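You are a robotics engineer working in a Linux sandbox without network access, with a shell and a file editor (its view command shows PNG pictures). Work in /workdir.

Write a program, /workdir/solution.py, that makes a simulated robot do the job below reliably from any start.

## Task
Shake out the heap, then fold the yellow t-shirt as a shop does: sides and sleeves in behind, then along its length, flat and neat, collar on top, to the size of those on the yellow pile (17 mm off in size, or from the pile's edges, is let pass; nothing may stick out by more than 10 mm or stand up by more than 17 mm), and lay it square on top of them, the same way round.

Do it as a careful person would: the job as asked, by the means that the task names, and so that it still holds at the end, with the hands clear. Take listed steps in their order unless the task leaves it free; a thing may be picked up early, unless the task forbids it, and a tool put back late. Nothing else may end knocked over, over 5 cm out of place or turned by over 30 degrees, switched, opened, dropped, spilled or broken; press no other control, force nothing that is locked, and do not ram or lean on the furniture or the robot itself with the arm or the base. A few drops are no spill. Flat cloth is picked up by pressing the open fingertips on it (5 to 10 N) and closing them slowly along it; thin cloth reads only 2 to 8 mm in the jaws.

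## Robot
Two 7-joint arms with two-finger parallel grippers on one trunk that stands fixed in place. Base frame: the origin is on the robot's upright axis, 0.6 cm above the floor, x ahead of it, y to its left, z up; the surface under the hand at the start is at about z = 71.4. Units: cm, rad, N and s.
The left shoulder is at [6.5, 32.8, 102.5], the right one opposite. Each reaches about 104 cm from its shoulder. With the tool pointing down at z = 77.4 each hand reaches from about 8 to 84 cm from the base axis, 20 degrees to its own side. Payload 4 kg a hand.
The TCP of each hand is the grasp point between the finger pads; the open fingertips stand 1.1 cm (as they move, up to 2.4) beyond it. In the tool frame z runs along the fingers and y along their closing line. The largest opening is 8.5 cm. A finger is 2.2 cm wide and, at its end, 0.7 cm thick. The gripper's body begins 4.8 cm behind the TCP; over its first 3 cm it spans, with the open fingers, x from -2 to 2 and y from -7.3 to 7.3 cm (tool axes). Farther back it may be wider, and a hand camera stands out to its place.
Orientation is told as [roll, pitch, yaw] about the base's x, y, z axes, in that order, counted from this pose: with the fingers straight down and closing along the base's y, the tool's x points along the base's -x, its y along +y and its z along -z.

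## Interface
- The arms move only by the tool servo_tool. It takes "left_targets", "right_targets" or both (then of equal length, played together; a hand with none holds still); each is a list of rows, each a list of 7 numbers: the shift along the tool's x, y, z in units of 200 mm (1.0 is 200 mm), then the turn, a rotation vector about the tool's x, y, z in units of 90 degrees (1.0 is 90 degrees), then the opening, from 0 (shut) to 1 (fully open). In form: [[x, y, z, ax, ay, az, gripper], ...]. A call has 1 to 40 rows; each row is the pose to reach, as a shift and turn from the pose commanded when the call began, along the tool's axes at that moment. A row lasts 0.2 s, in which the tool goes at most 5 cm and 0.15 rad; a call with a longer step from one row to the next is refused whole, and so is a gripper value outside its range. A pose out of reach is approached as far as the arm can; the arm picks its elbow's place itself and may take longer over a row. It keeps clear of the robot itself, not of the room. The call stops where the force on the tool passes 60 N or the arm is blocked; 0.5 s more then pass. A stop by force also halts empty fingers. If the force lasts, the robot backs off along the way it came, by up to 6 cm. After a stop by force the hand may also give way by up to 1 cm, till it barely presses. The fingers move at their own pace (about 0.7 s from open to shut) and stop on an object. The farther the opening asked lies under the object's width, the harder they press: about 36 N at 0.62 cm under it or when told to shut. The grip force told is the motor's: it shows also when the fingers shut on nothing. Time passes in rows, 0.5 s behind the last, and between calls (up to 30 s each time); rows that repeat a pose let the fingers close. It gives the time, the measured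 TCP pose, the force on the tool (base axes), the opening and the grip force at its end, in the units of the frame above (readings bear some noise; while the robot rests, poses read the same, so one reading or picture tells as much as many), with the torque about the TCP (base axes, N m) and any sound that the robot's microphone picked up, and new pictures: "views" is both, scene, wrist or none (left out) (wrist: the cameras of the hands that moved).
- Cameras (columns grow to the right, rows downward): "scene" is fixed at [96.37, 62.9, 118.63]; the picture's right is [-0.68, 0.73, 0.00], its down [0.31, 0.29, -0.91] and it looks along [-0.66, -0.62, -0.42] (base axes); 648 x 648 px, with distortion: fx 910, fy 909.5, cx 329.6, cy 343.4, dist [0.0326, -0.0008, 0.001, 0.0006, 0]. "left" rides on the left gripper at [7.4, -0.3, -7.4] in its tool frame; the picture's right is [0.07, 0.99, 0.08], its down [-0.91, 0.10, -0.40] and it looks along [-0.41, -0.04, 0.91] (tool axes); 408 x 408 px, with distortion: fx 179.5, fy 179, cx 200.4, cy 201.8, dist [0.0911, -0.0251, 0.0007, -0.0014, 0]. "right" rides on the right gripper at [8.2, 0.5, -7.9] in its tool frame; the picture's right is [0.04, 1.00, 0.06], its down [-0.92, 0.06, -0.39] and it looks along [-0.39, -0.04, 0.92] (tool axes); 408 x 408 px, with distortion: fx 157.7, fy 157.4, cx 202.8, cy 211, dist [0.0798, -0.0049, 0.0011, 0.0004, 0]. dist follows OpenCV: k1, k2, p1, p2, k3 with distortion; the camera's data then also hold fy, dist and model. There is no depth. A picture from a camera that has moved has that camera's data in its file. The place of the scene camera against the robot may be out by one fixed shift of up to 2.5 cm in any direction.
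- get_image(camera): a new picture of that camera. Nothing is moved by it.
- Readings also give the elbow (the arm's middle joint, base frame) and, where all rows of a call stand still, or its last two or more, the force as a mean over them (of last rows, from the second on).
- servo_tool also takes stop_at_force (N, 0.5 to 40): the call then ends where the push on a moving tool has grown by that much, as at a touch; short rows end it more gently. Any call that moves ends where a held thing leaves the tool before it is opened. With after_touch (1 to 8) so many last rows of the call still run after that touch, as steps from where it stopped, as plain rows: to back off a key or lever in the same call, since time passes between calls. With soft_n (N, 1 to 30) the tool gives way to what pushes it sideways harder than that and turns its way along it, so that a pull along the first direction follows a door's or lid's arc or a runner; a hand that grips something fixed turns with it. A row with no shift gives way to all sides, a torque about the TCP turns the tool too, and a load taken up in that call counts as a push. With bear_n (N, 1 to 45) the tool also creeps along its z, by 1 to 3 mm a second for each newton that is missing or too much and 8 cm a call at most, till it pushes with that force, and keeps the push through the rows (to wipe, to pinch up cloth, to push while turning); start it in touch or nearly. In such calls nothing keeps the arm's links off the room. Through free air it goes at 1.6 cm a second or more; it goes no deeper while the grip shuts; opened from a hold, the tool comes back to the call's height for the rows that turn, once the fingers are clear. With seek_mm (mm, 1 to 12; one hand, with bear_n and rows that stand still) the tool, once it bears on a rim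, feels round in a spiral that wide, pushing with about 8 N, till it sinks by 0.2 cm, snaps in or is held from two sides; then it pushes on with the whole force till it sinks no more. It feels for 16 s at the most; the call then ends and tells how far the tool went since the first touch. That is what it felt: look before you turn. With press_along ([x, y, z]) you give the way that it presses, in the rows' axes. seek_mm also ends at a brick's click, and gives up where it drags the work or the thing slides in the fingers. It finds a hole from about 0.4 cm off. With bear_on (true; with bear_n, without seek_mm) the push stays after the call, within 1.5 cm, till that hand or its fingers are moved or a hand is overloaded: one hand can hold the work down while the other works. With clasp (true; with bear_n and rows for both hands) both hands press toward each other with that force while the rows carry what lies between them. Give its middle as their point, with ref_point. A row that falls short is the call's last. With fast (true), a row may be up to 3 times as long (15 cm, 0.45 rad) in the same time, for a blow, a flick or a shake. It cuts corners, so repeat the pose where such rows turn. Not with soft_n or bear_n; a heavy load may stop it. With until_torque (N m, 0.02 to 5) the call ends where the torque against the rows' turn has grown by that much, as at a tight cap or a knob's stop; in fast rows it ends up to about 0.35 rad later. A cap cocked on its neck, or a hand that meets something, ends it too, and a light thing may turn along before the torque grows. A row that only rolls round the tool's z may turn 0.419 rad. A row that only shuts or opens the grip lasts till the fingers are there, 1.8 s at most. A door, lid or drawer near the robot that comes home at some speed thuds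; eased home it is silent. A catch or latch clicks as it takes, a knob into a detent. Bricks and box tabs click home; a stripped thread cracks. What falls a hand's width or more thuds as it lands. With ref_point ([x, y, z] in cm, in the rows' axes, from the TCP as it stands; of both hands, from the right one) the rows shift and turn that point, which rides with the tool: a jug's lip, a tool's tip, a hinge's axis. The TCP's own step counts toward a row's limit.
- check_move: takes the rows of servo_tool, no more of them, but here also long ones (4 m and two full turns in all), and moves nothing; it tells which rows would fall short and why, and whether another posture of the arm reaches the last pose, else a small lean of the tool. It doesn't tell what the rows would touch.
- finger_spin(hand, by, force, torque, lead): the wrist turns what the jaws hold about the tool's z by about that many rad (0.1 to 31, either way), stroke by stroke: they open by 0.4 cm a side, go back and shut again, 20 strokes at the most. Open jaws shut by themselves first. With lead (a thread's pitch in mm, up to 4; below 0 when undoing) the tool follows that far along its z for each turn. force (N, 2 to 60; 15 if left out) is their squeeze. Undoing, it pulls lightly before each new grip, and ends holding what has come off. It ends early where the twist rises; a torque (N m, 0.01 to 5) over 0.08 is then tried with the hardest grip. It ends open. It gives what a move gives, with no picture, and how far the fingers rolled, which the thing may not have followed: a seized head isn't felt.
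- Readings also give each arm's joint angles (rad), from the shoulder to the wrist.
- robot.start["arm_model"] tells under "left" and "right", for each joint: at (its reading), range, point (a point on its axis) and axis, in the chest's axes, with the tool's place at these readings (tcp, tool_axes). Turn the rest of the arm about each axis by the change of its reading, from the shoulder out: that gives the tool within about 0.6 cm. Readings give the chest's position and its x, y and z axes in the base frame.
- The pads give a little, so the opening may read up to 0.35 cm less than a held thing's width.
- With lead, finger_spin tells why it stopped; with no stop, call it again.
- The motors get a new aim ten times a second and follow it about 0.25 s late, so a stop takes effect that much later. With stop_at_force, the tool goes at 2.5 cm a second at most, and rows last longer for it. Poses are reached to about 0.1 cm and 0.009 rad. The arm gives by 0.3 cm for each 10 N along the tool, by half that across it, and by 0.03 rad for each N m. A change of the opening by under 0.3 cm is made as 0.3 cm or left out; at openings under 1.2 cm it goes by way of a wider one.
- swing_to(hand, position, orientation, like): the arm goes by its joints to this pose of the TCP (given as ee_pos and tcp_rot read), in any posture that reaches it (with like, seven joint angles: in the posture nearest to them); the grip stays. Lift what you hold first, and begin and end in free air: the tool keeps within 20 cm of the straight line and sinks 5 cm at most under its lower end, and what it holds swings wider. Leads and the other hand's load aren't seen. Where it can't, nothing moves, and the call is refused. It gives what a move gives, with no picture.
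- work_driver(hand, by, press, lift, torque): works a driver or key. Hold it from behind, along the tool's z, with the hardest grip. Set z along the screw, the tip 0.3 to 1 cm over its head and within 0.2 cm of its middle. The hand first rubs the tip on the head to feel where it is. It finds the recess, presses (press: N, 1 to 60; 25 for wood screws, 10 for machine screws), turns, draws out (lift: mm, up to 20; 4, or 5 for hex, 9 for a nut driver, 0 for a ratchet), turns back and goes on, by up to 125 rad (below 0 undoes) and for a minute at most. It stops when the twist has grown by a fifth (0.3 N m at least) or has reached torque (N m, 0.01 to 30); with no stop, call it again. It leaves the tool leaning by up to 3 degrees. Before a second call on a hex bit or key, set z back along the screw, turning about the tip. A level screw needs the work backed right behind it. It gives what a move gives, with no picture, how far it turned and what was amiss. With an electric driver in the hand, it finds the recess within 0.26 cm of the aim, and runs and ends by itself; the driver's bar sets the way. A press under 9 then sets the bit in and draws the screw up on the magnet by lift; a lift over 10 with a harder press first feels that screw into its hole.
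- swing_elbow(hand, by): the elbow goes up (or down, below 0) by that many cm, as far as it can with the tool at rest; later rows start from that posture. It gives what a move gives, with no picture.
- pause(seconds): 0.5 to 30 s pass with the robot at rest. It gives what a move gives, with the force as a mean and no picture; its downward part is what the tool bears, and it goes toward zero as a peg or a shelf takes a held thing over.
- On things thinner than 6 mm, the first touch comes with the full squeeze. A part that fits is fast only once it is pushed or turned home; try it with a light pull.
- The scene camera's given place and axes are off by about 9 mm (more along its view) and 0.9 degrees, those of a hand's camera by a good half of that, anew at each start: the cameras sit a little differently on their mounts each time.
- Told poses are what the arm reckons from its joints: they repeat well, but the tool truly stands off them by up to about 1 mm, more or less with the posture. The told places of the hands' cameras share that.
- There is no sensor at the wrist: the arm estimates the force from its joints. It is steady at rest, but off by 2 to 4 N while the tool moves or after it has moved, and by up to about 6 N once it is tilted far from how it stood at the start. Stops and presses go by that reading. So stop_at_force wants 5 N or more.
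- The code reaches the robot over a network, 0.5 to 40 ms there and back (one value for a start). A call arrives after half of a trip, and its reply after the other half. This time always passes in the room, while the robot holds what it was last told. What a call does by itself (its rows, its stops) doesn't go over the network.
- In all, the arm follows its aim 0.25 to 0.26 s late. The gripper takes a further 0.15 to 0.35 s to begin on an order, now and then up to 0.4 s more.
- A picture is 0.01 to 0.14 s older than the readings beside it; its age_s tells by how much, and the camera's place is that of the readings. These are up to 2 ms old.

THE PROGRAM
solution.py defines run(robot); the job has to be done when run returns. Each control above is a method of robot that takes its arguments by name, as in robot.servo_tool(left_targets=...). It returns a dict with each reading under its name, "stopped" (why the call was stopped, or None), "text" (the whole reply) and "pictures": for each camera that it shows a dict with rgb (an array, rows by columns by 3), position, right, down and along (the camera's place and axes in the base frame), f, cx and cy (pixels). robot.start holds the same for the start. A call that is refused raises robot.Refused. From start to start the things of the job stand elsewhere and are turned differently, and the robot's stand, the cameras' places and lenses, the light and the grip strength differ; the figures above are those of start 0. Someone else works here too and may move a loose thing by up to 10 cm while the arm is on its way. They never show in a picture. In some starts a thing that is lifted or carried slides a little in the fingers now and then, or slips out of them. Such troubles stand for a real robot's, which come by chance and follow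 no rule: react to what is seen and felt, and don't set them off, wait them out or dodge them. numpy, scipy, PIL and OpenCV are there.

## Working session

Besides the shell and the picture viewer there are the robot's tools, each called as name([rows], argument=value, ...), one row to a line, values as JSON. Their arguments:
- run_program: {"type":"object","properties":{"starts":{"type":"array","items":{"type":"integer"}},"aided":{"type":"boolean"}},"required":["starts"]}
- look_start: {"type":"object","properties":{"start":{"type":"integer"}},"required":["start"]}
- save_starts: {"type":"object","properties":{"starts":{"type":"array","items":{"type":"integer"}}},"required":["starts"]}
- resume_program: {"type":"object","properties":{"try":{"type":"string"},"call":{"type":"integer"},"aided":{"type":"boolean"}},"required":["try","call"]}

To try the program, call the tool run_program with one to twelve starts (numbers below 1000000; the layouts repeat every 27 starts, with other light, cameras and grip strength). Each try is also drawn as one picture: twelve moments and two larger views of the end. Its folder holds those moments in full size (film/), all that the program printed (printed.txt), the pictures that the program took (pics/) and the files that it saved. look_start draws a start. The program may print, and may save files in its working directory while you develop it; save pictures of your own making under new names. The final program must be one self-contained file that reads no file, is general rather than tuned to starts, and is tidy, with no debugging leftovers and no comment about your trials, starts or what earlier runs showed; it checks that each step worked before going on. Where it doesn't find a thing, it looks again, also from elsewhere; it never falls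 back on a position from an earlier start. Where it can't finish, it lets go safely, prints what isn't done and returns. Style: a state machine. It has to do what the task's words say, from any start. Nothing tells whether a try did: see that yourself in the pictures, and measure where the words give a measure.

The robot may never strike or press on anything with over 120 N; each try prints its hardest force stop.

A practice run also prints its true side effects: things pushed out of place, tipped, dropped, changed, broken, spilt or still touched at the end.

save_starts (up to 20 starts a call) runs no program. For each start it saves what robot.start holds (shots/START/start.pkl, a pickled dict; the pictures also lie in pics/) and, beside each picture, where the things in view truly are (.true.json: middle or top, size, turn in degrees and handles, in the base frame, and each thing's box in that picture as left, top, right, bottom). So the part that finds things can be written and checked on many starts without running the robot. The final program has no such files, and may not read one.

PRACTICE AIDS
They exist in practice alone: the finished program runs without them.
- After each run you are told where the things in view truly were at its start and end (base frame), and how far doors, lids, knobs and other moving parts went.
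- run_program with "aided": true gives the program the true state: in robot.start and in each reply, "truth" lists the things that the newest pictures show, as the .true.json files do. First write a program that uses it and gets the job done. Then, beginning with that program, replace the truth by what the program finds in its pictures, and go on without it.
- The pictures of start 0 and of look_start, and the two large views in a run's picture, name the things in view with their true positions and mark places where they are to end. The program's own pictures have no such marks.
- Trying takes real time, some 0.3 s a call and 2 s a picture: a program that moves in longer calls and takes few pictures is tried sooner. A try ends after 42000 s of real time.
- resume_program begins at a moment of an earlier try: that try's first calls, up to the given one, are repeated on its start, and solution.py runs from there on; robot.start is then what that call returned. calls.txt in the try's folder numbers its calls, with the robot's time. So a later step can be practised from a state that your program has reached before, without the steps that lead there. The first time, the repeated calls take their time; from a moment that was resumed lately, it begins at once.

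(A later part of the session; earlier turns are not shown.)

```bash
cd /workdir && cat exp/dev.py exp/lib.py exp/f1.py tools/mock.py tools/harn.py tools/both.py tools/story.py tools/tops.py; ls runs | tail -50
```

```text
import time as _time, pickle as _pickle
np.set_printoptions(precision=2, suppress=True, linewidth=160)
import builtins as _b, traceback as _tb
_LOG=None
def print(*a,**k):
    global _LOG
    if _LOG is None: _LOG=open('log.txt','w')
    k['file']=_LOG; k['flush']=True; _b.print(*a,**k)
class Spy:
    """development wrapper: logs calls and keeps pictures"""
    def __init__(s, robot):
        s._r=robot; s.start=robot.start; s.Refused=robot.Refused; s.n=0; s.t0=_time.time(); s.last=robot.start; s.truth=None
        if 'left_ee_pos' not in s.start:
            o=s.pause(seconds=.5); s.start={**s.start,**o}
        s._truth(s.start)
    def _truth(s,o):
        for t in o.get('truth') or []:
            if t['name']=='yellow t-shirt': s.truth=t; return t
    def __getattr__(s,name):
        f=getattr(s._r,name)
        def call(**kw):
            try: o=f(**kw)
            except s.Refused as e:
                print(f'   #{s.n}+ {name} REFUSED {e}',flush=True); raise
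            s.n+=1
            extra={k:v for k,v in kw.items() if not k.endswith('targets') and k not in('like','orientation','position')}
            n=[k[0]+str(len(v)) for k,v in kw.items() if k.endswith('targets')]
            line=f"   #{s.n} {name} {' '.join(n)} {extra or ''} t={o.get('time','')} real={_time.time()-s.t0:.0f}"
            if 'left_ee_pos' in o:
                s.last=o
                for h in HANDS:
                    if h+'_targets' in kw or kw.get('hand')==h or name=='pause':
                        line+=f" | {h[0]} {o[h+'_ee_pos']} F{o[h+'_contact_force']} o={o[h+'_opening']}"
            odd=[l for l in o['text'].split('\n') if not l.startswith(('time','left_','right_','chest','taken')) and 'joints allow' not in l]
            print(line,*[l[:230] for l in odd],flush=True)
            if o.get('pictures'):
                t=s._truth(o)
                if t: print('      truth',t['own_corners'],'neck',t['neck'],'open',t['lies_open'],'top',t['top_z'],{k:v for k,v in t.items() if k not in('name','centre','corners','top_z','own_corners','lies_open','neck','box')} or '')
                _pickle.dump({'pictures':o['pictures'],'truth':o.get('truth'),'state':{k:v for k,v in s.last.items() if k not in('pictures','truth')}},open(f'c{s.n:03d}.pkl','wb'))
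            return o
        return call
def run(robot):
    try: main(robot)
    except Exception as e:
        print(_tb.format_exc()); _b.print('EXC',repr(e)[:150])
        if type(robot).__name__=='Mock': raise

import os as _os
def start_number():
    d=_os.getcwd(); return int(d.rsplit('start',1)[1]) if 'start' in d else int(_os.environ['START'])
def restore(b,run):
    S=_pickle.load(open(f'/workdir/runs/{run}/survey.pkl','rb'))
    for h in HANDS: vars(b.eye[h]).update(S['eye'][h])
    b.z,b.pile_z,b.centre=S['z'],S['pile_z'],S['centre']; b.pile=Frame(S['pile']['origin'],S['pile']['angle'])
    t=b.table=object.__new__(Table); t.grid=Grid(S['heap'],(130,130),.5); t.top,t.room=S['top'],S['room']; t.free=t.room>0; t.edge=Frame(S['edge']['origin'],S['edge']['angle'])

V=dict(twist=.25,still=0,open=2.5,rise=.8,looks=7,rolled=4.5,bite=2.3,strict=.6,land=.8,taut=0,shake=1,wipe=2.0,both=1,bite2=3.0,bite4=4.0,thick=.7,end=1,wipe4=2.0,stop=0)
def is_mock(b): return type(b.robot._r).__name__=='Mock'
def snap(b):
    if not is_mock(b): b.robot.get_image(camera='scene')
def profile(B,F,xs):
    o=F.into(B.outline); return [(x,round(float(o[abs(o[:,0]-x)<1,1].min()),1),round(float(o[abs(o[:,0]-x)<1,1].max()),1)) for x in xs if (abs(o[:,0]-x)<1).any()]
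def save_survey(b,heap):
    E=b.table.edge
    print('centre',b.centre,E.into(b.centre),'z',b.z,'pile',b.pile.origin,np.degrees(b.pile.angle),b.pile_z,'place',E.into(b.place.origin),np.degrees(wrap(b.place.angle-np.pi-E.angle)))
    _pickle.dump(dict(z=b.z,pile_z=b.pile_z,pile=vars(b.pile),centre=b.centre,eye={h:vars(e) for h,e in b.eye.items()},edge=vars(E),heap=heap,top=b.table.top,room=b.table.room),open('survey.pkl','wb'))
def mark(b,state):
    print('STATE',state.__name__,b.robot.n)
    if state.__name__=='fold_side' and V['stop']==0: V['stop']=1
    _pickle.dump(dict(state=state.__name__,shirt=b.shirt and (b.shirt.origin,b.shirt.angle),laid=b.laid,sides=b.sides,shaken=b.shaken,face_up=b.face_up),open(f's{b.robot.n:03d}.pkl','wb'))
    if is_mock(b): b.robot._r.state(b,state.__name__)
def resumed(robot,run,call,sv=None):
    b=Folding(Spy(robot)); restore(b,sv or run); t=b.table
    t.clear=t.grid.depth(t.free|(t.edge.into(t.grid.points)[...,0]<2.5)); b.place=b.choose_place()
    _os.system(f'cp /workdir/runs/{sv or run}/survey.pkl .')
    S=_pickle.load(open(f'/workdir/runs/{run}/s{call:03d}.pkl','rb')) if call else dict(state='sort_out',shirt=None,laid=[],sides=[],shaken=True)
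    b.shirt=S['shirt'] and Frame(*S['shirt']); b.laid,b.sides,b.shaken=S['laid'],S['sides'],S['shaken']; b.face_up=S.get('face_up',True)
    if S['state'] not in('sort_out','stack','check'): b.look()
    return b,getattr(b,S['state'])
def main(robot):
    V.update({0:dict(both=0),1:dict(both=0,still=1),2:dict(),3:dict(still=1,end=-1),4:dict(twist=0,end=-1),8:dict(),9:dict(both=0,twist=0),12:dict(bite=1.7,end=-1),14:dict(wipe=0.1,wipe4=.1,open=3.5),20:dict(shake=0,bite=1.7),21:dict(shake=0,end=-1),26:dict()}.get(start_number()%27,{}))
    print(" ",V); Folding(Spy(robot)).work()
"""Kinematic stand-in for the robot with a flat drawn scene; only for finding slips in the code."""
import pickle,json,sys,os,runpy,numpy as np,cv2,time
from scipy.spatial.transform import Rotation as Rot
def hd(a): return np.array([np.cos(a),np.sin(a)])
def tf(o,a,P): return np.array(o[:2])+np.array(P,float)@np.array([hd(a),hd(a+np.pi/2)])
def rect(l,w): return np.array([[1,1],[1,-1],[-1,-1],[-1,1]])*[l/2,w/2]
HALF=[(0,0),(0,15.85),(25.8,15.85),(25,20.2),(32.6,24.5),(40,13.4),(43.5,5.2),(42.4,0)]
TEE=np.array(HALF+[(x,-y) for x,y in HALF[-2:0:-1]])-[21.5,0]
class Mock:
    class Refused(Exception): pass
    def __init__(s,start,S):
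        s.S=S; s.start=d=pickle.load(open(f'/workdir/shots/{start}/start.pkl','rb'))
        L=json.load(open('/workdir/tools/layouts.json'))[str(start%27)]; s.L=L; s.z=L['z']
        s.p={h:np.array(d[h+'_ee_pos']) for h in('left','right')}; s.R={h:Rot.from_euler('xyz',d[h+'_tcp_rot']).as_matrix()*[-1,1,-1] for h in s.p}; s.g={h:1. for h in s.p}
        s.t=0; s.arm={h:S['Arm'](d['arm_model'][h],np.array(d['chest position'])) for h in s.p}
        s.cloth=[tf(L['heap'],0,[hd(a)*(9+2*np.sin(3*a)) for a in np.arange(0,6.2,.3)])]; s.corners=s.cloth[0][:4]; s.face=None; s.on_release=None; s.rays={}; s.warn=[]
    def flat(s,o,a,face=False):
        s.cloth=[tf(o,a,TEE)]; s.corners=s.cloth[0][[1,-1,-4,4]]; s.face=(tf(o,a,[9,0]),a) if face else None
    def reply(s,**k):
        o=dict(stopped=None,text='',time=round(s.t,1),pictures={})
        d=s.p['left']-s.p['right']; T=max(0,np.linalg.norm(d)-40)*2*(s.g['left']+s.g['right']<.02)
        for h in s.p:
            o[h+'_ee_pos']=s.p[h].round(2).tolist(); o[h+'_tcp_rot']=Rot.from_matrix(s.R[h]*[-1,1,-1]).as_euler('xyz').round(3).tolist()
            o[h+'_contact_force']=((1 if h=='right' else -1)*T*d/np.linalg.norm(d)).round(1).tolist(); o[h+'_opening']=round(max(.3,s.g[h]*8.5),2); o[h+'_grasp_force']=0; o[h+'_joint angles']=[0]*7
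        return o
    def aspose(s,h):
        m=object.__new__(s.S['Motion']); m.reading=s.reply(); m.arm=s.arm; return m,m.measured(h)
    def servo_tool(s,**k):
        R={h:np.array(k[h+'_targets']) for h in s.p if h+'_targets' in k}; n={len(r) for r in R.values()}; assert len(n)==1 and 1<=min(n)<=40
        json.dumps(k); f=3 if k.get('fast') else 1; p0=dict(s.p); R0=dict(s.R)
        for i in range(min(n)):
            for h,r in R.items():
                p=p0[h]+R0[h]@r[i,:3]*20; Q=R0[h]@Rot.from_rotvec(r[i,3:6]*np.pi/2).as_matrix()
                if np.linalg.norm(p-s.p[h])>5*f or Rot.from_matrix(Q.T@s.R[h]).magnitude()>.15*f or not 0<=r[i,6]<=1: s.p=p0; s.R=R0; s.warn.append('REFUSED step'); raise s.Refused('step too long')
                if s.g[h]<.01 and r[i,6]>.1 and s.on_release: s.on_release(s,h)
                s.p[h],s.R[h],s.g[h]=p,Q,r[i,6]
            P={h:s.aspose(h)[1] for h in s.p}; m=s.aspose('left')[0]; m.at=P
            for h in R:
                q=s.arm[h].joints(P[h]); W=np.linalg.norm(s.p[h]-31*s.R[h][:,2]-s.arm[h].shoulder)
                if (q is None and not 25<W<73.3) or (q is not None and (np.abs(q)>s.arm[h].limits+.02).any()): s.warn.append(f'reach {h} t={s.t:.1f} {P[h].round(2)} {W:.1f} {q}')
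                if P[h][2]<s.z-1: s.warn.append(f'low {h} {P[h]}')
            if m.clearance(P)<0: s.warn.append(f'clash t={s.t:.1f} {m.clearance(P):.1f}')
            s.t+=.2
        if 'bear_n' in k:
            for h in R:
                P=s.aspose(h)[1]; dz=s.S['fingertips'](P)[:,2].min()-s.z
                if dz<3: s.p[h]=s.p[h]-s.R[h][:,2]*dz/s.R[h][2,2]
        s.t+=.5; return s.reply()
    def swing_to(s,hand,position,orientation,like=None):
        s.p[hand]=np.array(position); s.R[hand]=Rot.from_euler('xyz',orientation).as_matrix()*[-1,1,-1]; s.t+=5; return s.reply()
    def pause(s,seconds): s.t+=seconds; return s.reply()
    def get_image(s,camera):
        h=camera; p=dict(s.start['pictures'][h]); R0=Rot.from_euler('xyz',s.start[h+'_tcp_rot']).as_matrix()*[-1,1,-1]; M=s.R[h]@R0.T
        p['position']=s.p[h]+M@(p['position']-s.start[h+'_ee_pos'])
        for a in('right','down','along'): p[a]=M@p[a]
        K=np.array([[p['f'],0,p['cx']],[0,p['fy'],p['cy']],[0,0,1]])
        if h not in s.rays: s.rays[h]=cv2.undistortPoints(np.indices((408,408))[::-1].reshape(2,-1).T[:,None].astype('f8').copy(),K,p['dist']).reshape(408,408,2)
        r=s.rays[h][...,:1]*p['right']+s.rays[h][...,1:]*p['down']+p['along']; L=s.L
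        im=np.zeros((408,408,3),'f4')+(150,110,90)
        def layer(z,shapes):
            T=np.zeros((1100,1600,4),'u1')
            for P,c in shapes: cv2.fillPoly(T,[np.round(((np.array(P)+[0,110])*7)[:,::-1]*8).astype('i4')],(*c,255),shift=3)
            X=p['position']+r*((z-p['position'][2])/np.minimum(r[...,2:],-1e-3))
            o=cv2.remap(cv2.blur(T,(3,3)),((X[...,1]+110)*7).astype('f4'),(X[...,0]*7).astype('f4'),cv2.INTER_LINEAR).astype('f4')
            im[:]=im*(1-o[...,3:]/255)+o[...,:3]
        C=lambda c,r:[np.array(c)+r*hd(a) for a in np.arange(0,6.28,.2)]
        def prt(o,a): return [(tf(o,a,P),c) for P,c in((rect(3.5,4.3)+(-.5,2.35),(190,50,40)),(rect(2.8,6.5)+(-3.7,-2),(190,50,40)),(C((-5,3),2.8),(50,45,40)),(C((-6.1,-3.6),1.9),(50,45,40)),(C((-5,3),1.3),(200,200,195)),(C((-6.1,-3.6),.75),(200,200,195)),(rect(2.1,2.7)+(-.5,2.35),(190,200,210)))]
        Y=(175,140,55); E=L['edge']
        layer(s.z,[(tf(E,E[2],rect(70,124)+(35,0)),(125,125,125)),(tf(L['tray'],E[2],rect(28.4,27.4)),(110,70,55)),(tf(L['tray'],E[2],rect(16,26)+(36,-24)),(220,190,180))])
        layer(s.z+.5,[(P,Y) for P in s.cloth]+(prt(*s.face) if s.face else []))
        pl=L['pile']; layer(s.z+3.7,[(tf(pl,pl[2],rect(21.4,18)),Y)]+prt(pl,pl[2]))
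        p['rgb']=np.clip(im+np.random.randn(408,408,3),0,255).astype('u1')
        c3=np.c_[s.corners,[s.z]*4].round(1).tolist()
        return dict(stopped=None,text='taken',pictures={h:p},truth=[dict(name='yellow t-shirt',own_corners=c3,neck=c3[0],lies_open=0,top_z=0,centre=c3[0])])
    def state(s,b,name):
        last=getattr(s,'last',None); s.last=name; s.trace=getattr(s,'trace',[])+[name]; a=s.L['edge'][2]
        tips={h:(s.p[h]+2.4*s.R[h][:,2])[:2] for h in s.p}; mid=(tips['left']+tips['right'])/2
        if last=='spread':
            T=TEE.copy(); T[:,0]=np.minimum(T[:,0],10); s.cloth=[tf(mid-9*hd(a),a,T)]; s.face=None; s.lifts=0
        if last=='lift_by_hem' and name=='sort_out':
            d=b.laid[0]-b.laid[1]; an=np.arctan2(d[1],d[0])+np.pi/2; mid=(b.laid[0]+b.laid[1])/2
            if hd(an)@(b.centre-mid)<0: an+=np.pi
            s.lifts+=1; s.pose=(mid+19.9*hd(an),an); s.flat(*s.pose,face=s.lifts==1); s.T=TEE.copy()
        def later(T):
            s.T=T
            def rel(s,h): s.cloth=[tf(*s.pose,s.T)]
            s.on_release=rel
        s.on_release=None
        if name=='fold_side':
            T=s.T.copy(); k=b.sides[-1]; T[T[:,1]==13.4*k,0]=20.1; T[:,1]=k*np.minimum(k*T[:,1],9.25); later(T)
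        if name=='fold_length':
            T=s.T.copy(); T[:,0]=np.maximum(T[:,0],-.2); later(T)
        if name=='check': s.cloth=[]
def one(st):
    d=f'/tmp/mock/{st}'; os.system(f'rm -rf {d}'); os.makedirs(d); os.chdir(d); os.environ['START']=str(st)
    S=runpy.run_path('/workdir/solution.py'); m=Mock(st,S); t0=time.time()
    try: S['run'](m)
    except Exception as e:
        import traceback; m.warn.insert(0,traceback.format_exc()[-700:])
    L=open('log.txt').read().split('\n')
    return ' '.join([str(st),'t=%.0f cpu=%.0f'%(m.t,time.time()-t0),m.trace[-1],str(len(m.trace))]+[l[5:9] if l[0]=='P' else l for l in L if l.startswith(('PLAN','SIDEW')) or (': ' in l and l[0]!=' ')])+''.join('\n    '+w[:700] for w in m.warn[::max(1,len(m.warn)//2)][:3])
if __name__=='__main__':
    import multiprocessing as mp
    with mp.Pool(min(os.cpu_count(),8)) as P:
        for r in P.imap(one,list(map(int,sys.argv[1:]))): print(r,flush=True)
exec(open('/workdir/tools/tops.py').read())
import pickle as _pickle, os as _os
src=open('/workdir/exp/dev.py').read(); exec(src[src.index('def restore'):]); exec(open('/workdir/exp/lib.py').read())
RUNS={int(r.split('start')[1]):os.path.basename(r) for r in glob.glob('/workdir/runs/007*')+glob.glob('/workdir/runs/012*')+glob.glob('/workdir/runs/mock*')}
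def bench(run):
    class R: start=pickle.load(open(f'/workdir/shots/{int(run.split("start")[1])%27}/start.pkl','rb'))
    b=Folding(R); restore(b,run); t=b.table
    t.clear=t.grid.depth(t.free|(t.edge.into(t.grid.points)[...,0]<2.5)); b.place=b.choose_place()
    for h in HANDS: b.at[h]=b.parked(h,b.centre)
    return b
exec(open('/workdir/tools/tops.py').read())
def tiles(run,lo,hi,scene=True,size=(56,64),cell=.2):
    S=survey(run); ims={}
    for v in views(run,S,lo):
        if v.n>hi: break
        onpile=np.linalg.norm(v.position[:2]-S['P'].origin)<14 or v.position[2]-S['z']<40 and np.linalg.norm((v.position+v.tool_axes[:,2]*(S['pile_z']-v.position[2])/v.tool_axes[2,2])[:2]-S['P'].origin)<6
        G,im=top(v,S,size=np.array(size)/(1.7 if onpile else 1),cell=cell/(1.7 if onpile else 1),centre=S['P'].origin if onpile else S['centre']+0*S['E'].ahead,dz=4.5 if onpile else .5); marks(G,im,v); ims[v.n]=label(im,f'{run[9:]}#{v.n} {v.truth and v.truth["lies_open"]} {v.truth and round(v.truth["top_z"]-S["z"],1)}')
    for d in load(run) if scene else []:
        if 'scene' in d['pictures'] and lo<=d['n']<=hi:
            v=View(d['pictures']['scene'],Eye(),None); st=d['state']; P=[np.array(st[h+'_ee_pos']) for h in HANDS if st[h+'_ee_pos'][2]<S['z']+16 or st[h+'_opening']<1.5]
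            t=next((t for t in d['truth'] or [] if t['name']=='yellow t-shirt'),None)
            P=np.array(P+(t['corners'] if t else [np.r_[S['centre'],S['z']]])); uv=np.clip(v.pixels(P),0,648); c=(uv.min(0)+uv.max(0))/2; W,H=int(size[1]/cell),int(size[0]/cell)
            k=min(max((np.ptp(uv[:,0])+70)/W,(np.ptp(uv[:,1])+70)/H,.6),648/W); c=np.clip(c,[k*W/2,k*H/2],[648-k*W/2,648-k*H/2])
            im=cv2.warpAffine(v.rgb,np.array([[k,0,c[0]-k*W/2],[0,k,c[1]-k*H/2]]),(W,H),flags=cv2.WARP_INVERSE_MAP|cv2.INTER_LINEAR)
            ims[d['n']]=label(np.clip(im*min(1.7,125/im.mean()),0,255).astype('u1'),d['n'])
    return [ims[k] for k in sorted(ims)]
if __name__=='__main__':
    T=[]
    for a in sys.argv[2:]:
        st,r=a.split(':'); T+=tiles(f'{sys.argv[1]}_start{st}',*map(int,r.rstrip('w').split('-')),not r.endswith('w'))
    sheet(T,min(len(T),5))
import sys,glob,re
for f in sorted(glob.glob(f'/workdir/runs/{sys.argv[1]}*/log.txt'),key=lambda f:int(f.split('start')[1].split('/')[0])):
    out=[]
    for l in open(f):
        l=l.rstrip()
        if l.startswith(('   #','      truth','  {','centre','PLAN','SIDEWAYS')): continue
        l=re.sub(r'-?\d+\.\d{3,}',lambda m:'%.1f'%float(m.group()),l); l=re.sub(r'\s+',' ',l).replace('STATE ','>').replace('SEEN area','').replace('sort_out','')
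        out.append(l.strip())
    print(f.split('/')[-2][4:],' '.join(out[1:])); print()
exec(open('/workdir/tools/common.py').read())
def survey(run):
    S=pickle.load(open(f'/workdir/runs/{run}/survey.pkl','rb')); eyes={}
    for h in HANDS:
        eyes[h]=Eye(); vars(eyes[h]).update(S['eye'][h])
    S['eyes']=eyes; S['E']=Frame(S['edge']['origin'],S['edge']['angle']); S['P']=Frame(S['pile']['origin'],S['pile']['angle'])
    return S
def views(run,S,first=0):
    for d in load(run):
        if d['n']<first: continue
        for h,p in d['pictures'].items():
            if h=='scene': continue
            ax=Rotation.from_euler('xyz',d['state'][h+'_tcp_rot']).as_matrix()*[-1,1,-1]
            v=View(p,S['eyes'][h],ax); v.n=d['n']; v.hand=h; v.truth=next((t for t in d['truth'] or [] if t['name']=='yellow t-shirt'),None); v.state=d['state']
            yield v
def top(v,S,size=(56,64),cell=.2,centre=None,dz=.5,up=None):
    G=Grid(S['centre'] if centre is None else centre,size,cell,S['E'].angle if up is None else up)
    im,=G.draw(v,S['z']+dz,v.rgb); im=np.ascontiguousarray(im)
    g=im[im.sum(2)>0].mean(); im=np.clip(im*(125/g),0,255).astype('u1')
    return G,im
def marks(G,im,v):
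    if v.truth:
        for k,c in enumerate(v.truth['own_corners']+[v.truth['neck']]):
            cv2.circle(im,tuple(np.round(G.to_cells(c[:2])).astype(int)),3,[(255,0,0),(255,0,255),(0,0,255),(0,255,255),(0,255,0)][k],1)
005_start8
006_start0
006_start12
006_start22
006_start3
006_start5
006_start8
007_start0
007_start12
007_start3
007_start5
007_start8
007_start9
008_start8
009_start9
010_start8
011_start8
012_start1
012_start11
012_start14
012_start15
012_start16
012_start18
012_start2
012_start20
012_start21
012_start23
012_start26
012_start4
013_start0
013_start1
013_start12
013_start14
013_start2
013_start20
013_start21
013_start26
013_start3
013_start4
013_start8
013_start9
mock_start10
mock_start13
mock_start17
mock_start19
mock_start22
mock_start24
mock_start25
mock_start6
mock_start7
```

```bash
cd /workdir && ls runs/013_start3 | head -80 | tr '\n' ' '; python3 tools/both.py 013 3:129-270; python3 tools/story.py 013
```

```text
c005.pkl c008.pkl c011.pkl c014.pkl c017.pkl c020.pkl c023.pkl c026.pkl c029.pkl c032.pkl c035.pkl c038.pkl c041.pkl c044.pkl c051.pkl c052.pkl c057.pkl c063.pkl c068.pkl c076.pkl c081.pkl c097.pkl c098.pkl c103.pkl c105.pkl c108.pkl c111.pkl c114.pkl c115.pkl c120.pkl c122.pkl c125.pkl c128.pkl c131.pkl c132.pkl c137.pkl c139.pkl c141.pkl c144.pkl c149.pkl c151.pkl c153.pkl c156.pkl c159.pkl c160.pkl c165.pkl c167.pkl c169.pkl c172.pkl c175.pkl c176.pkl c181.pkl c183.pkl c185.pkl c188.pkl c191.pkl c194.pkl c195.pkl c200.pkl c202.pkl c204.pkl c206.pkl c209.pkl c212.pkl c213.pkl calls.txt film film.png log.txt pics printed.txt s000.pkl s048.pkl s052.pkl s081.pkl s094.pkl s098.pkl s111.pkl s115.pkl s128.pkl start0 > 48 268 hem 0.00 ink 0.0 >shake_out 52 >spread 81 WIDTH 48.6 > 94 972 hem 0.66 ink 0.0 >lift_by_tips 98 >shake_out 98 >spread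 127 WIDTH 48.7 > 138 1093 hem 0.65 ink 0.0 >lift_by_tips 142 >spread 147 WIDTH 50.7 > 157 1066 hem 0.99 ink 0.0 flat 0.56 up True rolled 9.6 off [51.82 -1.95] 174.2 >lift_by_hem 161 > 174 1468 hem 1.00 ink 0.0 flat 0.97 up False rolled 0.1 off [-0.14 -0.79] -0.0 >fold_side 178 fold_side: a pinch took no cloth >recover 195

start1 > 48 282 hem 0.00 ink 0.0 >shake_out 52 >spread 81 WIDTH 49.7 > 93 817 hem 0.00 ink 0.0 >lift_by_tips 97 >spread 102 WIDTH 48.9 > 114 1011 hem 1.00 ink 0.0 flat 0.62 up True rolled 12.5 off [52.17 2.87] -175.9 >lift_by_hem 118 > 131 1447 hem 1.00 ink 0.0 flat 1.00 up False rolled -0.3 off [0.03 0.79] -0.2 >fold_side 135 SIDE moved [-1.42 -0.82] -0.5 1.0 [(2, -10.3, 15.7), (10, -12.2, 15.8), (20, -14.4, 15.9), (30, -20.3, 23.1), (38, -17.9, 18.7)] >fold_side 163 fold_side: a pinch took no cloth >recover 180

start2 > 48 261 hem 0.00 ink 0.0 >shake_out 52 >spread 81 WIDTH 43.9 > 92 787 hem 0.00 ink 0.0 >lift_by_tips 96 >spread 101 WIDTH 34.5 > 111 1065 hem 1.00 ink 0.0 flat 0.72 up True rolled 9.7 off [49.6 1.23] 173.6 >lift_by_hem 115 > 128 1467 hem 1.00 ink 0.0 flat 0.88 up False rolled 0.1 off [-0.47 0.16] 3.7 >fold_side 132 SIDE moved [-0.79 -0.95] -0.1 1.0 [(2, -9.6, 15.8), (10, -10.4, 15.7), (20, -10.1, 16.1), (30, -9.6, 23.2), (38, -9.0, 19.3)] >fold_side 160 SIDE moved [0. 0.] 0.0 0.3 [(2, -9.0, 9.5), (10, -9.7, 9.3), (20, -9.4, 9.4), (30, -8.9, 9.4), (38, -8.3, 9.3)] >fold_length 176 STRIP 44.3 18.4 fold_length: the cloth slipped out of a hand >recover 184

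start3 > 48 284 hem 0.00 ink 0.0 >shake_out 52 >spread 81 WIDTH 47.0 > 94 569 hem 0.84 ink 50.6 flat 0.16 up False rolled 13.4 off [28.83 22.49] -127.0 >lift_by_hem 98 > 111 1030 hem 0.99 ink 52.2 flat 0.68 up True rolled 10.0 off [21.93 26.14] -84.6 >lift_by_hem 115 > 128 1412 hem 1.00 ink 0.0 flat 0.99 up False rolled -0.2 off [-0.46 0.81] -3.4 >fold_side 132 SIDE moved [-1.67 -0.36] -2.2 0.9 [(2, -9.9, 15.7), (10, -11.0, 15.8), (20, -10.7, 15.9), (30, -9.7, 20.0), (38, -9.0, 18.1)] >fold_side 160 SIDE moved [0. 0.] 0.0 1.0 [(2, -11.1, 8.8), (10, -11.8, 8.8), (20, -11.3, 8.6), (30, -10.7, 8.4), (38, -10.2, 8.5)] >fold_length 176 STRIP 43.7 19.5 >stack 188 PACKET 22.9 20.5 [(-8, -9.2, 9.2), (-4, -9.8, 9.7), (0, -10.3, 10.3), (4, -10.8, 10.6), (8, -11.3, 10.9)] >check 209 RESULT [ 0.74 -0.38] -0.5 23.9 21.2

start4 > 48 279 hem 0.00 ink 1.8 >shake_out 52 >spread 81 WIDTH 42.4 > 96 714 hem 0.75 ink 0.0 flat 0.30 up True rolled 13.4 off [30.24 20.5 ] -127.2 >lift_by_hem 100 > 113 1015 hem 0.67 ink 9.4 >lift_by_tips 117 >spread 122 WIDTH 46.9 > 133 791 hem 0.49 ink 0.0 >lift_by_tips 137 >spread 142 WIDTH 46.9 > 154 1057 hem 1.00 ink 0.0 flat 0.69 up True rolled 10.2 off [48.29 1.26] 174.3 >lift_by_hem 158 > 171 1364 hem 1.00 ink 0.0 flat 1.00 up False rolled 2.1 off [-2.89 0.94] 0.4 >fold_side 175 fold_side: a pinch took no cloth >recover 192

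start8 > 48 364 hem 0.00 ink 0.0 >shake_out 52 >spread 81 WIDTH 49.3 > 92 912 hem 0.77 ink 0.0 flat 0.42 up True rolled 1.3 off [18.7 18.81] -89.7 >lift_by_hem 96 lift_by_hem: the cloth slipped out of a hand >recover 102 > 107 245 hem 0.00 ink 0.0 >shake_out 111 >spread 140 WIDTH 51.5 > 151 1103 hem 0.48 ink 0.0 >lift_by_tips 155 >spread 160 WIDTH 46.8 > 170 838 hem 0.68 ink 0.0 >lift_by_tips 174 >spread 179 WIDTH 44.1 > 189 672 hem 0.48 ink 0.0 >lift_by_tips 193 >spread 198 WIDTH 48.2 > 209 760 hem 0.65 ink 0.0 >lift_by_tips 213 >spread 218 WIDTH 43.8 > 229 : the shirt wouldn't come to lie neatly

start9 > 48 355 hem 0.00 ink 0.0 >shake_out 52 >spread 81 WIDTH 49.2 > 93 836 hem 0.63 ink 0.0 >lift_by_tips 97 >spread 102 WIDTH 50.1 > 112 1143 hem 1.00 ink 0.0 flat 0.50 up True rolled 10.3 off [53.83 -1.45] 175.0 >lift_by_hem 116 > 129 1493 hem 0.00 ink 0.0 >lift_by_tips 133 >spread 138 WIDTH 50.9 > 147 1049 hem 0.00 ink 0.0 >lift_by_tips 151 >spread 156 WIDTH 35.5 > 166 1358 hem 0.84 ink 51.2 flat 0.91 up True rolled 0.9 off [ 17.61 -24.42] 64.7 >lift_by_hem 170 lift_by_hem: the cloth slipped out of a hand >recover 176 > 181 240 hem 0.00 ink 0.0 >shake_out 185 shake_out: the cloth slipped out of a hand >recover 191 > 192 : the shirt wouldn't come to lie neatly

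start12 > 48 341 hem 0.00 ink 0.0 >shake_out 52 >spread 81 WIDTH 48.2 > 93 982 hem 0.82 ink 0.0 flat 0.46 up True rolled 4.8 off [ 24.26 -21.9 ] 113.4 >lift_by_hem 97 > 110 1348 hem 1.00 ink 49.8 flat 0.84 up True rolled 0.2 off [-1.33 -0.78] 6.5 >lift_by_hem 114 > 127 1000 hem 0.85 ink 0.0 flat 0.61 up False rolled 11.4 off [20.82 29.27] -86.8 >lift_by_hem 131 lift_by_hem: a pinch took no cloth >recover 136 > 141 267 hem 0.00 ink 0.0 >shake_out 145 >spread 174 WIDTH 46.1 > 185 899 hem 0.65 ink 51.0 >lift_by_tips 189 >spread 194 WIDTH 51.4 > 205 1055 hem 1.00 ink 9.0 flat 0.58 up False rolled 10.5 off [50.78 0.49] 179.7 >lift_by_hem 209 lift_by_hem: a hand didn't get to its place >recover 218 > 223 : the shirt wouldn't come to lie neatly

start14 > 48 343 hem 0.00 ink 0.0 >shake_out 52 shake_out: the cloth slipped out of a hand >recover 71 > 72 705 hem 0.71 ink 14.0 >shake_out 76 >spread 105 WIDTH 50.5 > 117 892 hem 0.00 ink 0.0 >lift_by_tips 121 >spread 126 WIDTH 45.8 > 137 1052 hem 0.99 ink 0.0 flat 0.66 up True rolled 11.1 off [48.67 -3.03] 175.7 >lift_by_hem 141 > 154 1462 hem 1.00 ink 0.0 flat 1.00 up False rolled 0.3 off [-0.97 -0.26] 1.0 >fold_side 158 fold_side: a pinch took no cloth >recover 175

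start20 > 51 355 hem 0.00 ink 0.0 >shake_out 55 >spread 85 WIDTH 48.1 > 98 827 hem 0.00 ink 0.0 >lift_by_tips 102 >spread 107 WIDTH 47.3 > 117 1049 hem 0.99 ink 0.0 flat 0.65 up True rolled 11.1 off [50.25 -3.6 ] 175.9 >lift_by_hem 121 > 133 1450 hem 1.00 ink 0.0 flat 0.99 up False rolled -0.7 off [ 0.84 -0.35] 0.7 >fold_side 137 fold_side: a pinch took no cloth >recover 154

start21 > 48 262 hem 0.00 ink 0.0 >shake_out 52 >spread 81 WIDTH 44.4 > 91 1037 hem 1.00 ink 0.0 flat 0.63 up True rolled 12.3 off [49.94 -7.51] 168.5 >lift_by_hem 95 > 107 1488 hem 1.00 ink 0.0 flat 1.00 up False rolled -0.2 off [-0.72 0.41] 1.9 >fold_side 111 fold_side: the cloth slipped out of a hand >recover 129

start26 > 48 234 hem 0.00 ink 0.0 >shake_out 52 >spread 81 WIDTH 47.2 > 91 739 hem 0.59 ink 47.0 >lift_by_tips 95 >shake_out 95 >spread 124 WIDTH 51.7 > 136 1049 hem 0.79 ink 59.0 flat 0.49 up False rolled 7.9 off [27.61 23.66] -101.8 >lift_by_hem 140 >lift_by_tips 140 >spread 145 WIDTH 50.8 > 155 992 hem 1.00 ink 13.7 flat 0.54 up False rolled 11.2 off [49.89 1.75] -177.8 >lift_by_hem 159 > 172 956 hem 1.00 ink 0.0 flat 0.52 up False rolled 11.1 off [22.65 26.92] -89.5 >lift_by_hem 176 > 189 1415 hem 1.00 ink 0.0 flat 1.00 up False rolled -0.3 off [-0.29 -1.02] 1.5 >fold_side 193 SIDE moved [-0.42 -1.06] 0.3 0.9 [(2, -8.8, 15.8), (10, -8.3, 15.8), (20, -8.9, 15.9), (30, -8.4, 19.2), (38, -9.1, 18.9)] >fold_side 209 SIDE moved [0. 0.] 0.0 0.7 [(2, -7.8, 10.1), (10, -8.3, 10.5), (20, -9.1, 9.6), (30, -9.5, 8.7), (38, -10.8, 7.5)] >fold_length 225 STRIP 43.6 18.2 >stack 237 PACKET 22.0 19.3 [(-8, -9.1, 8.9), (-4, -9.7, 9.7), (0, -10.0, 10.0), (4, -9.8, 9.9), (8, -9.7, 9.5)] >check 258 RESULT [0.3 0.13] 0.9 23.8 20.3
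```

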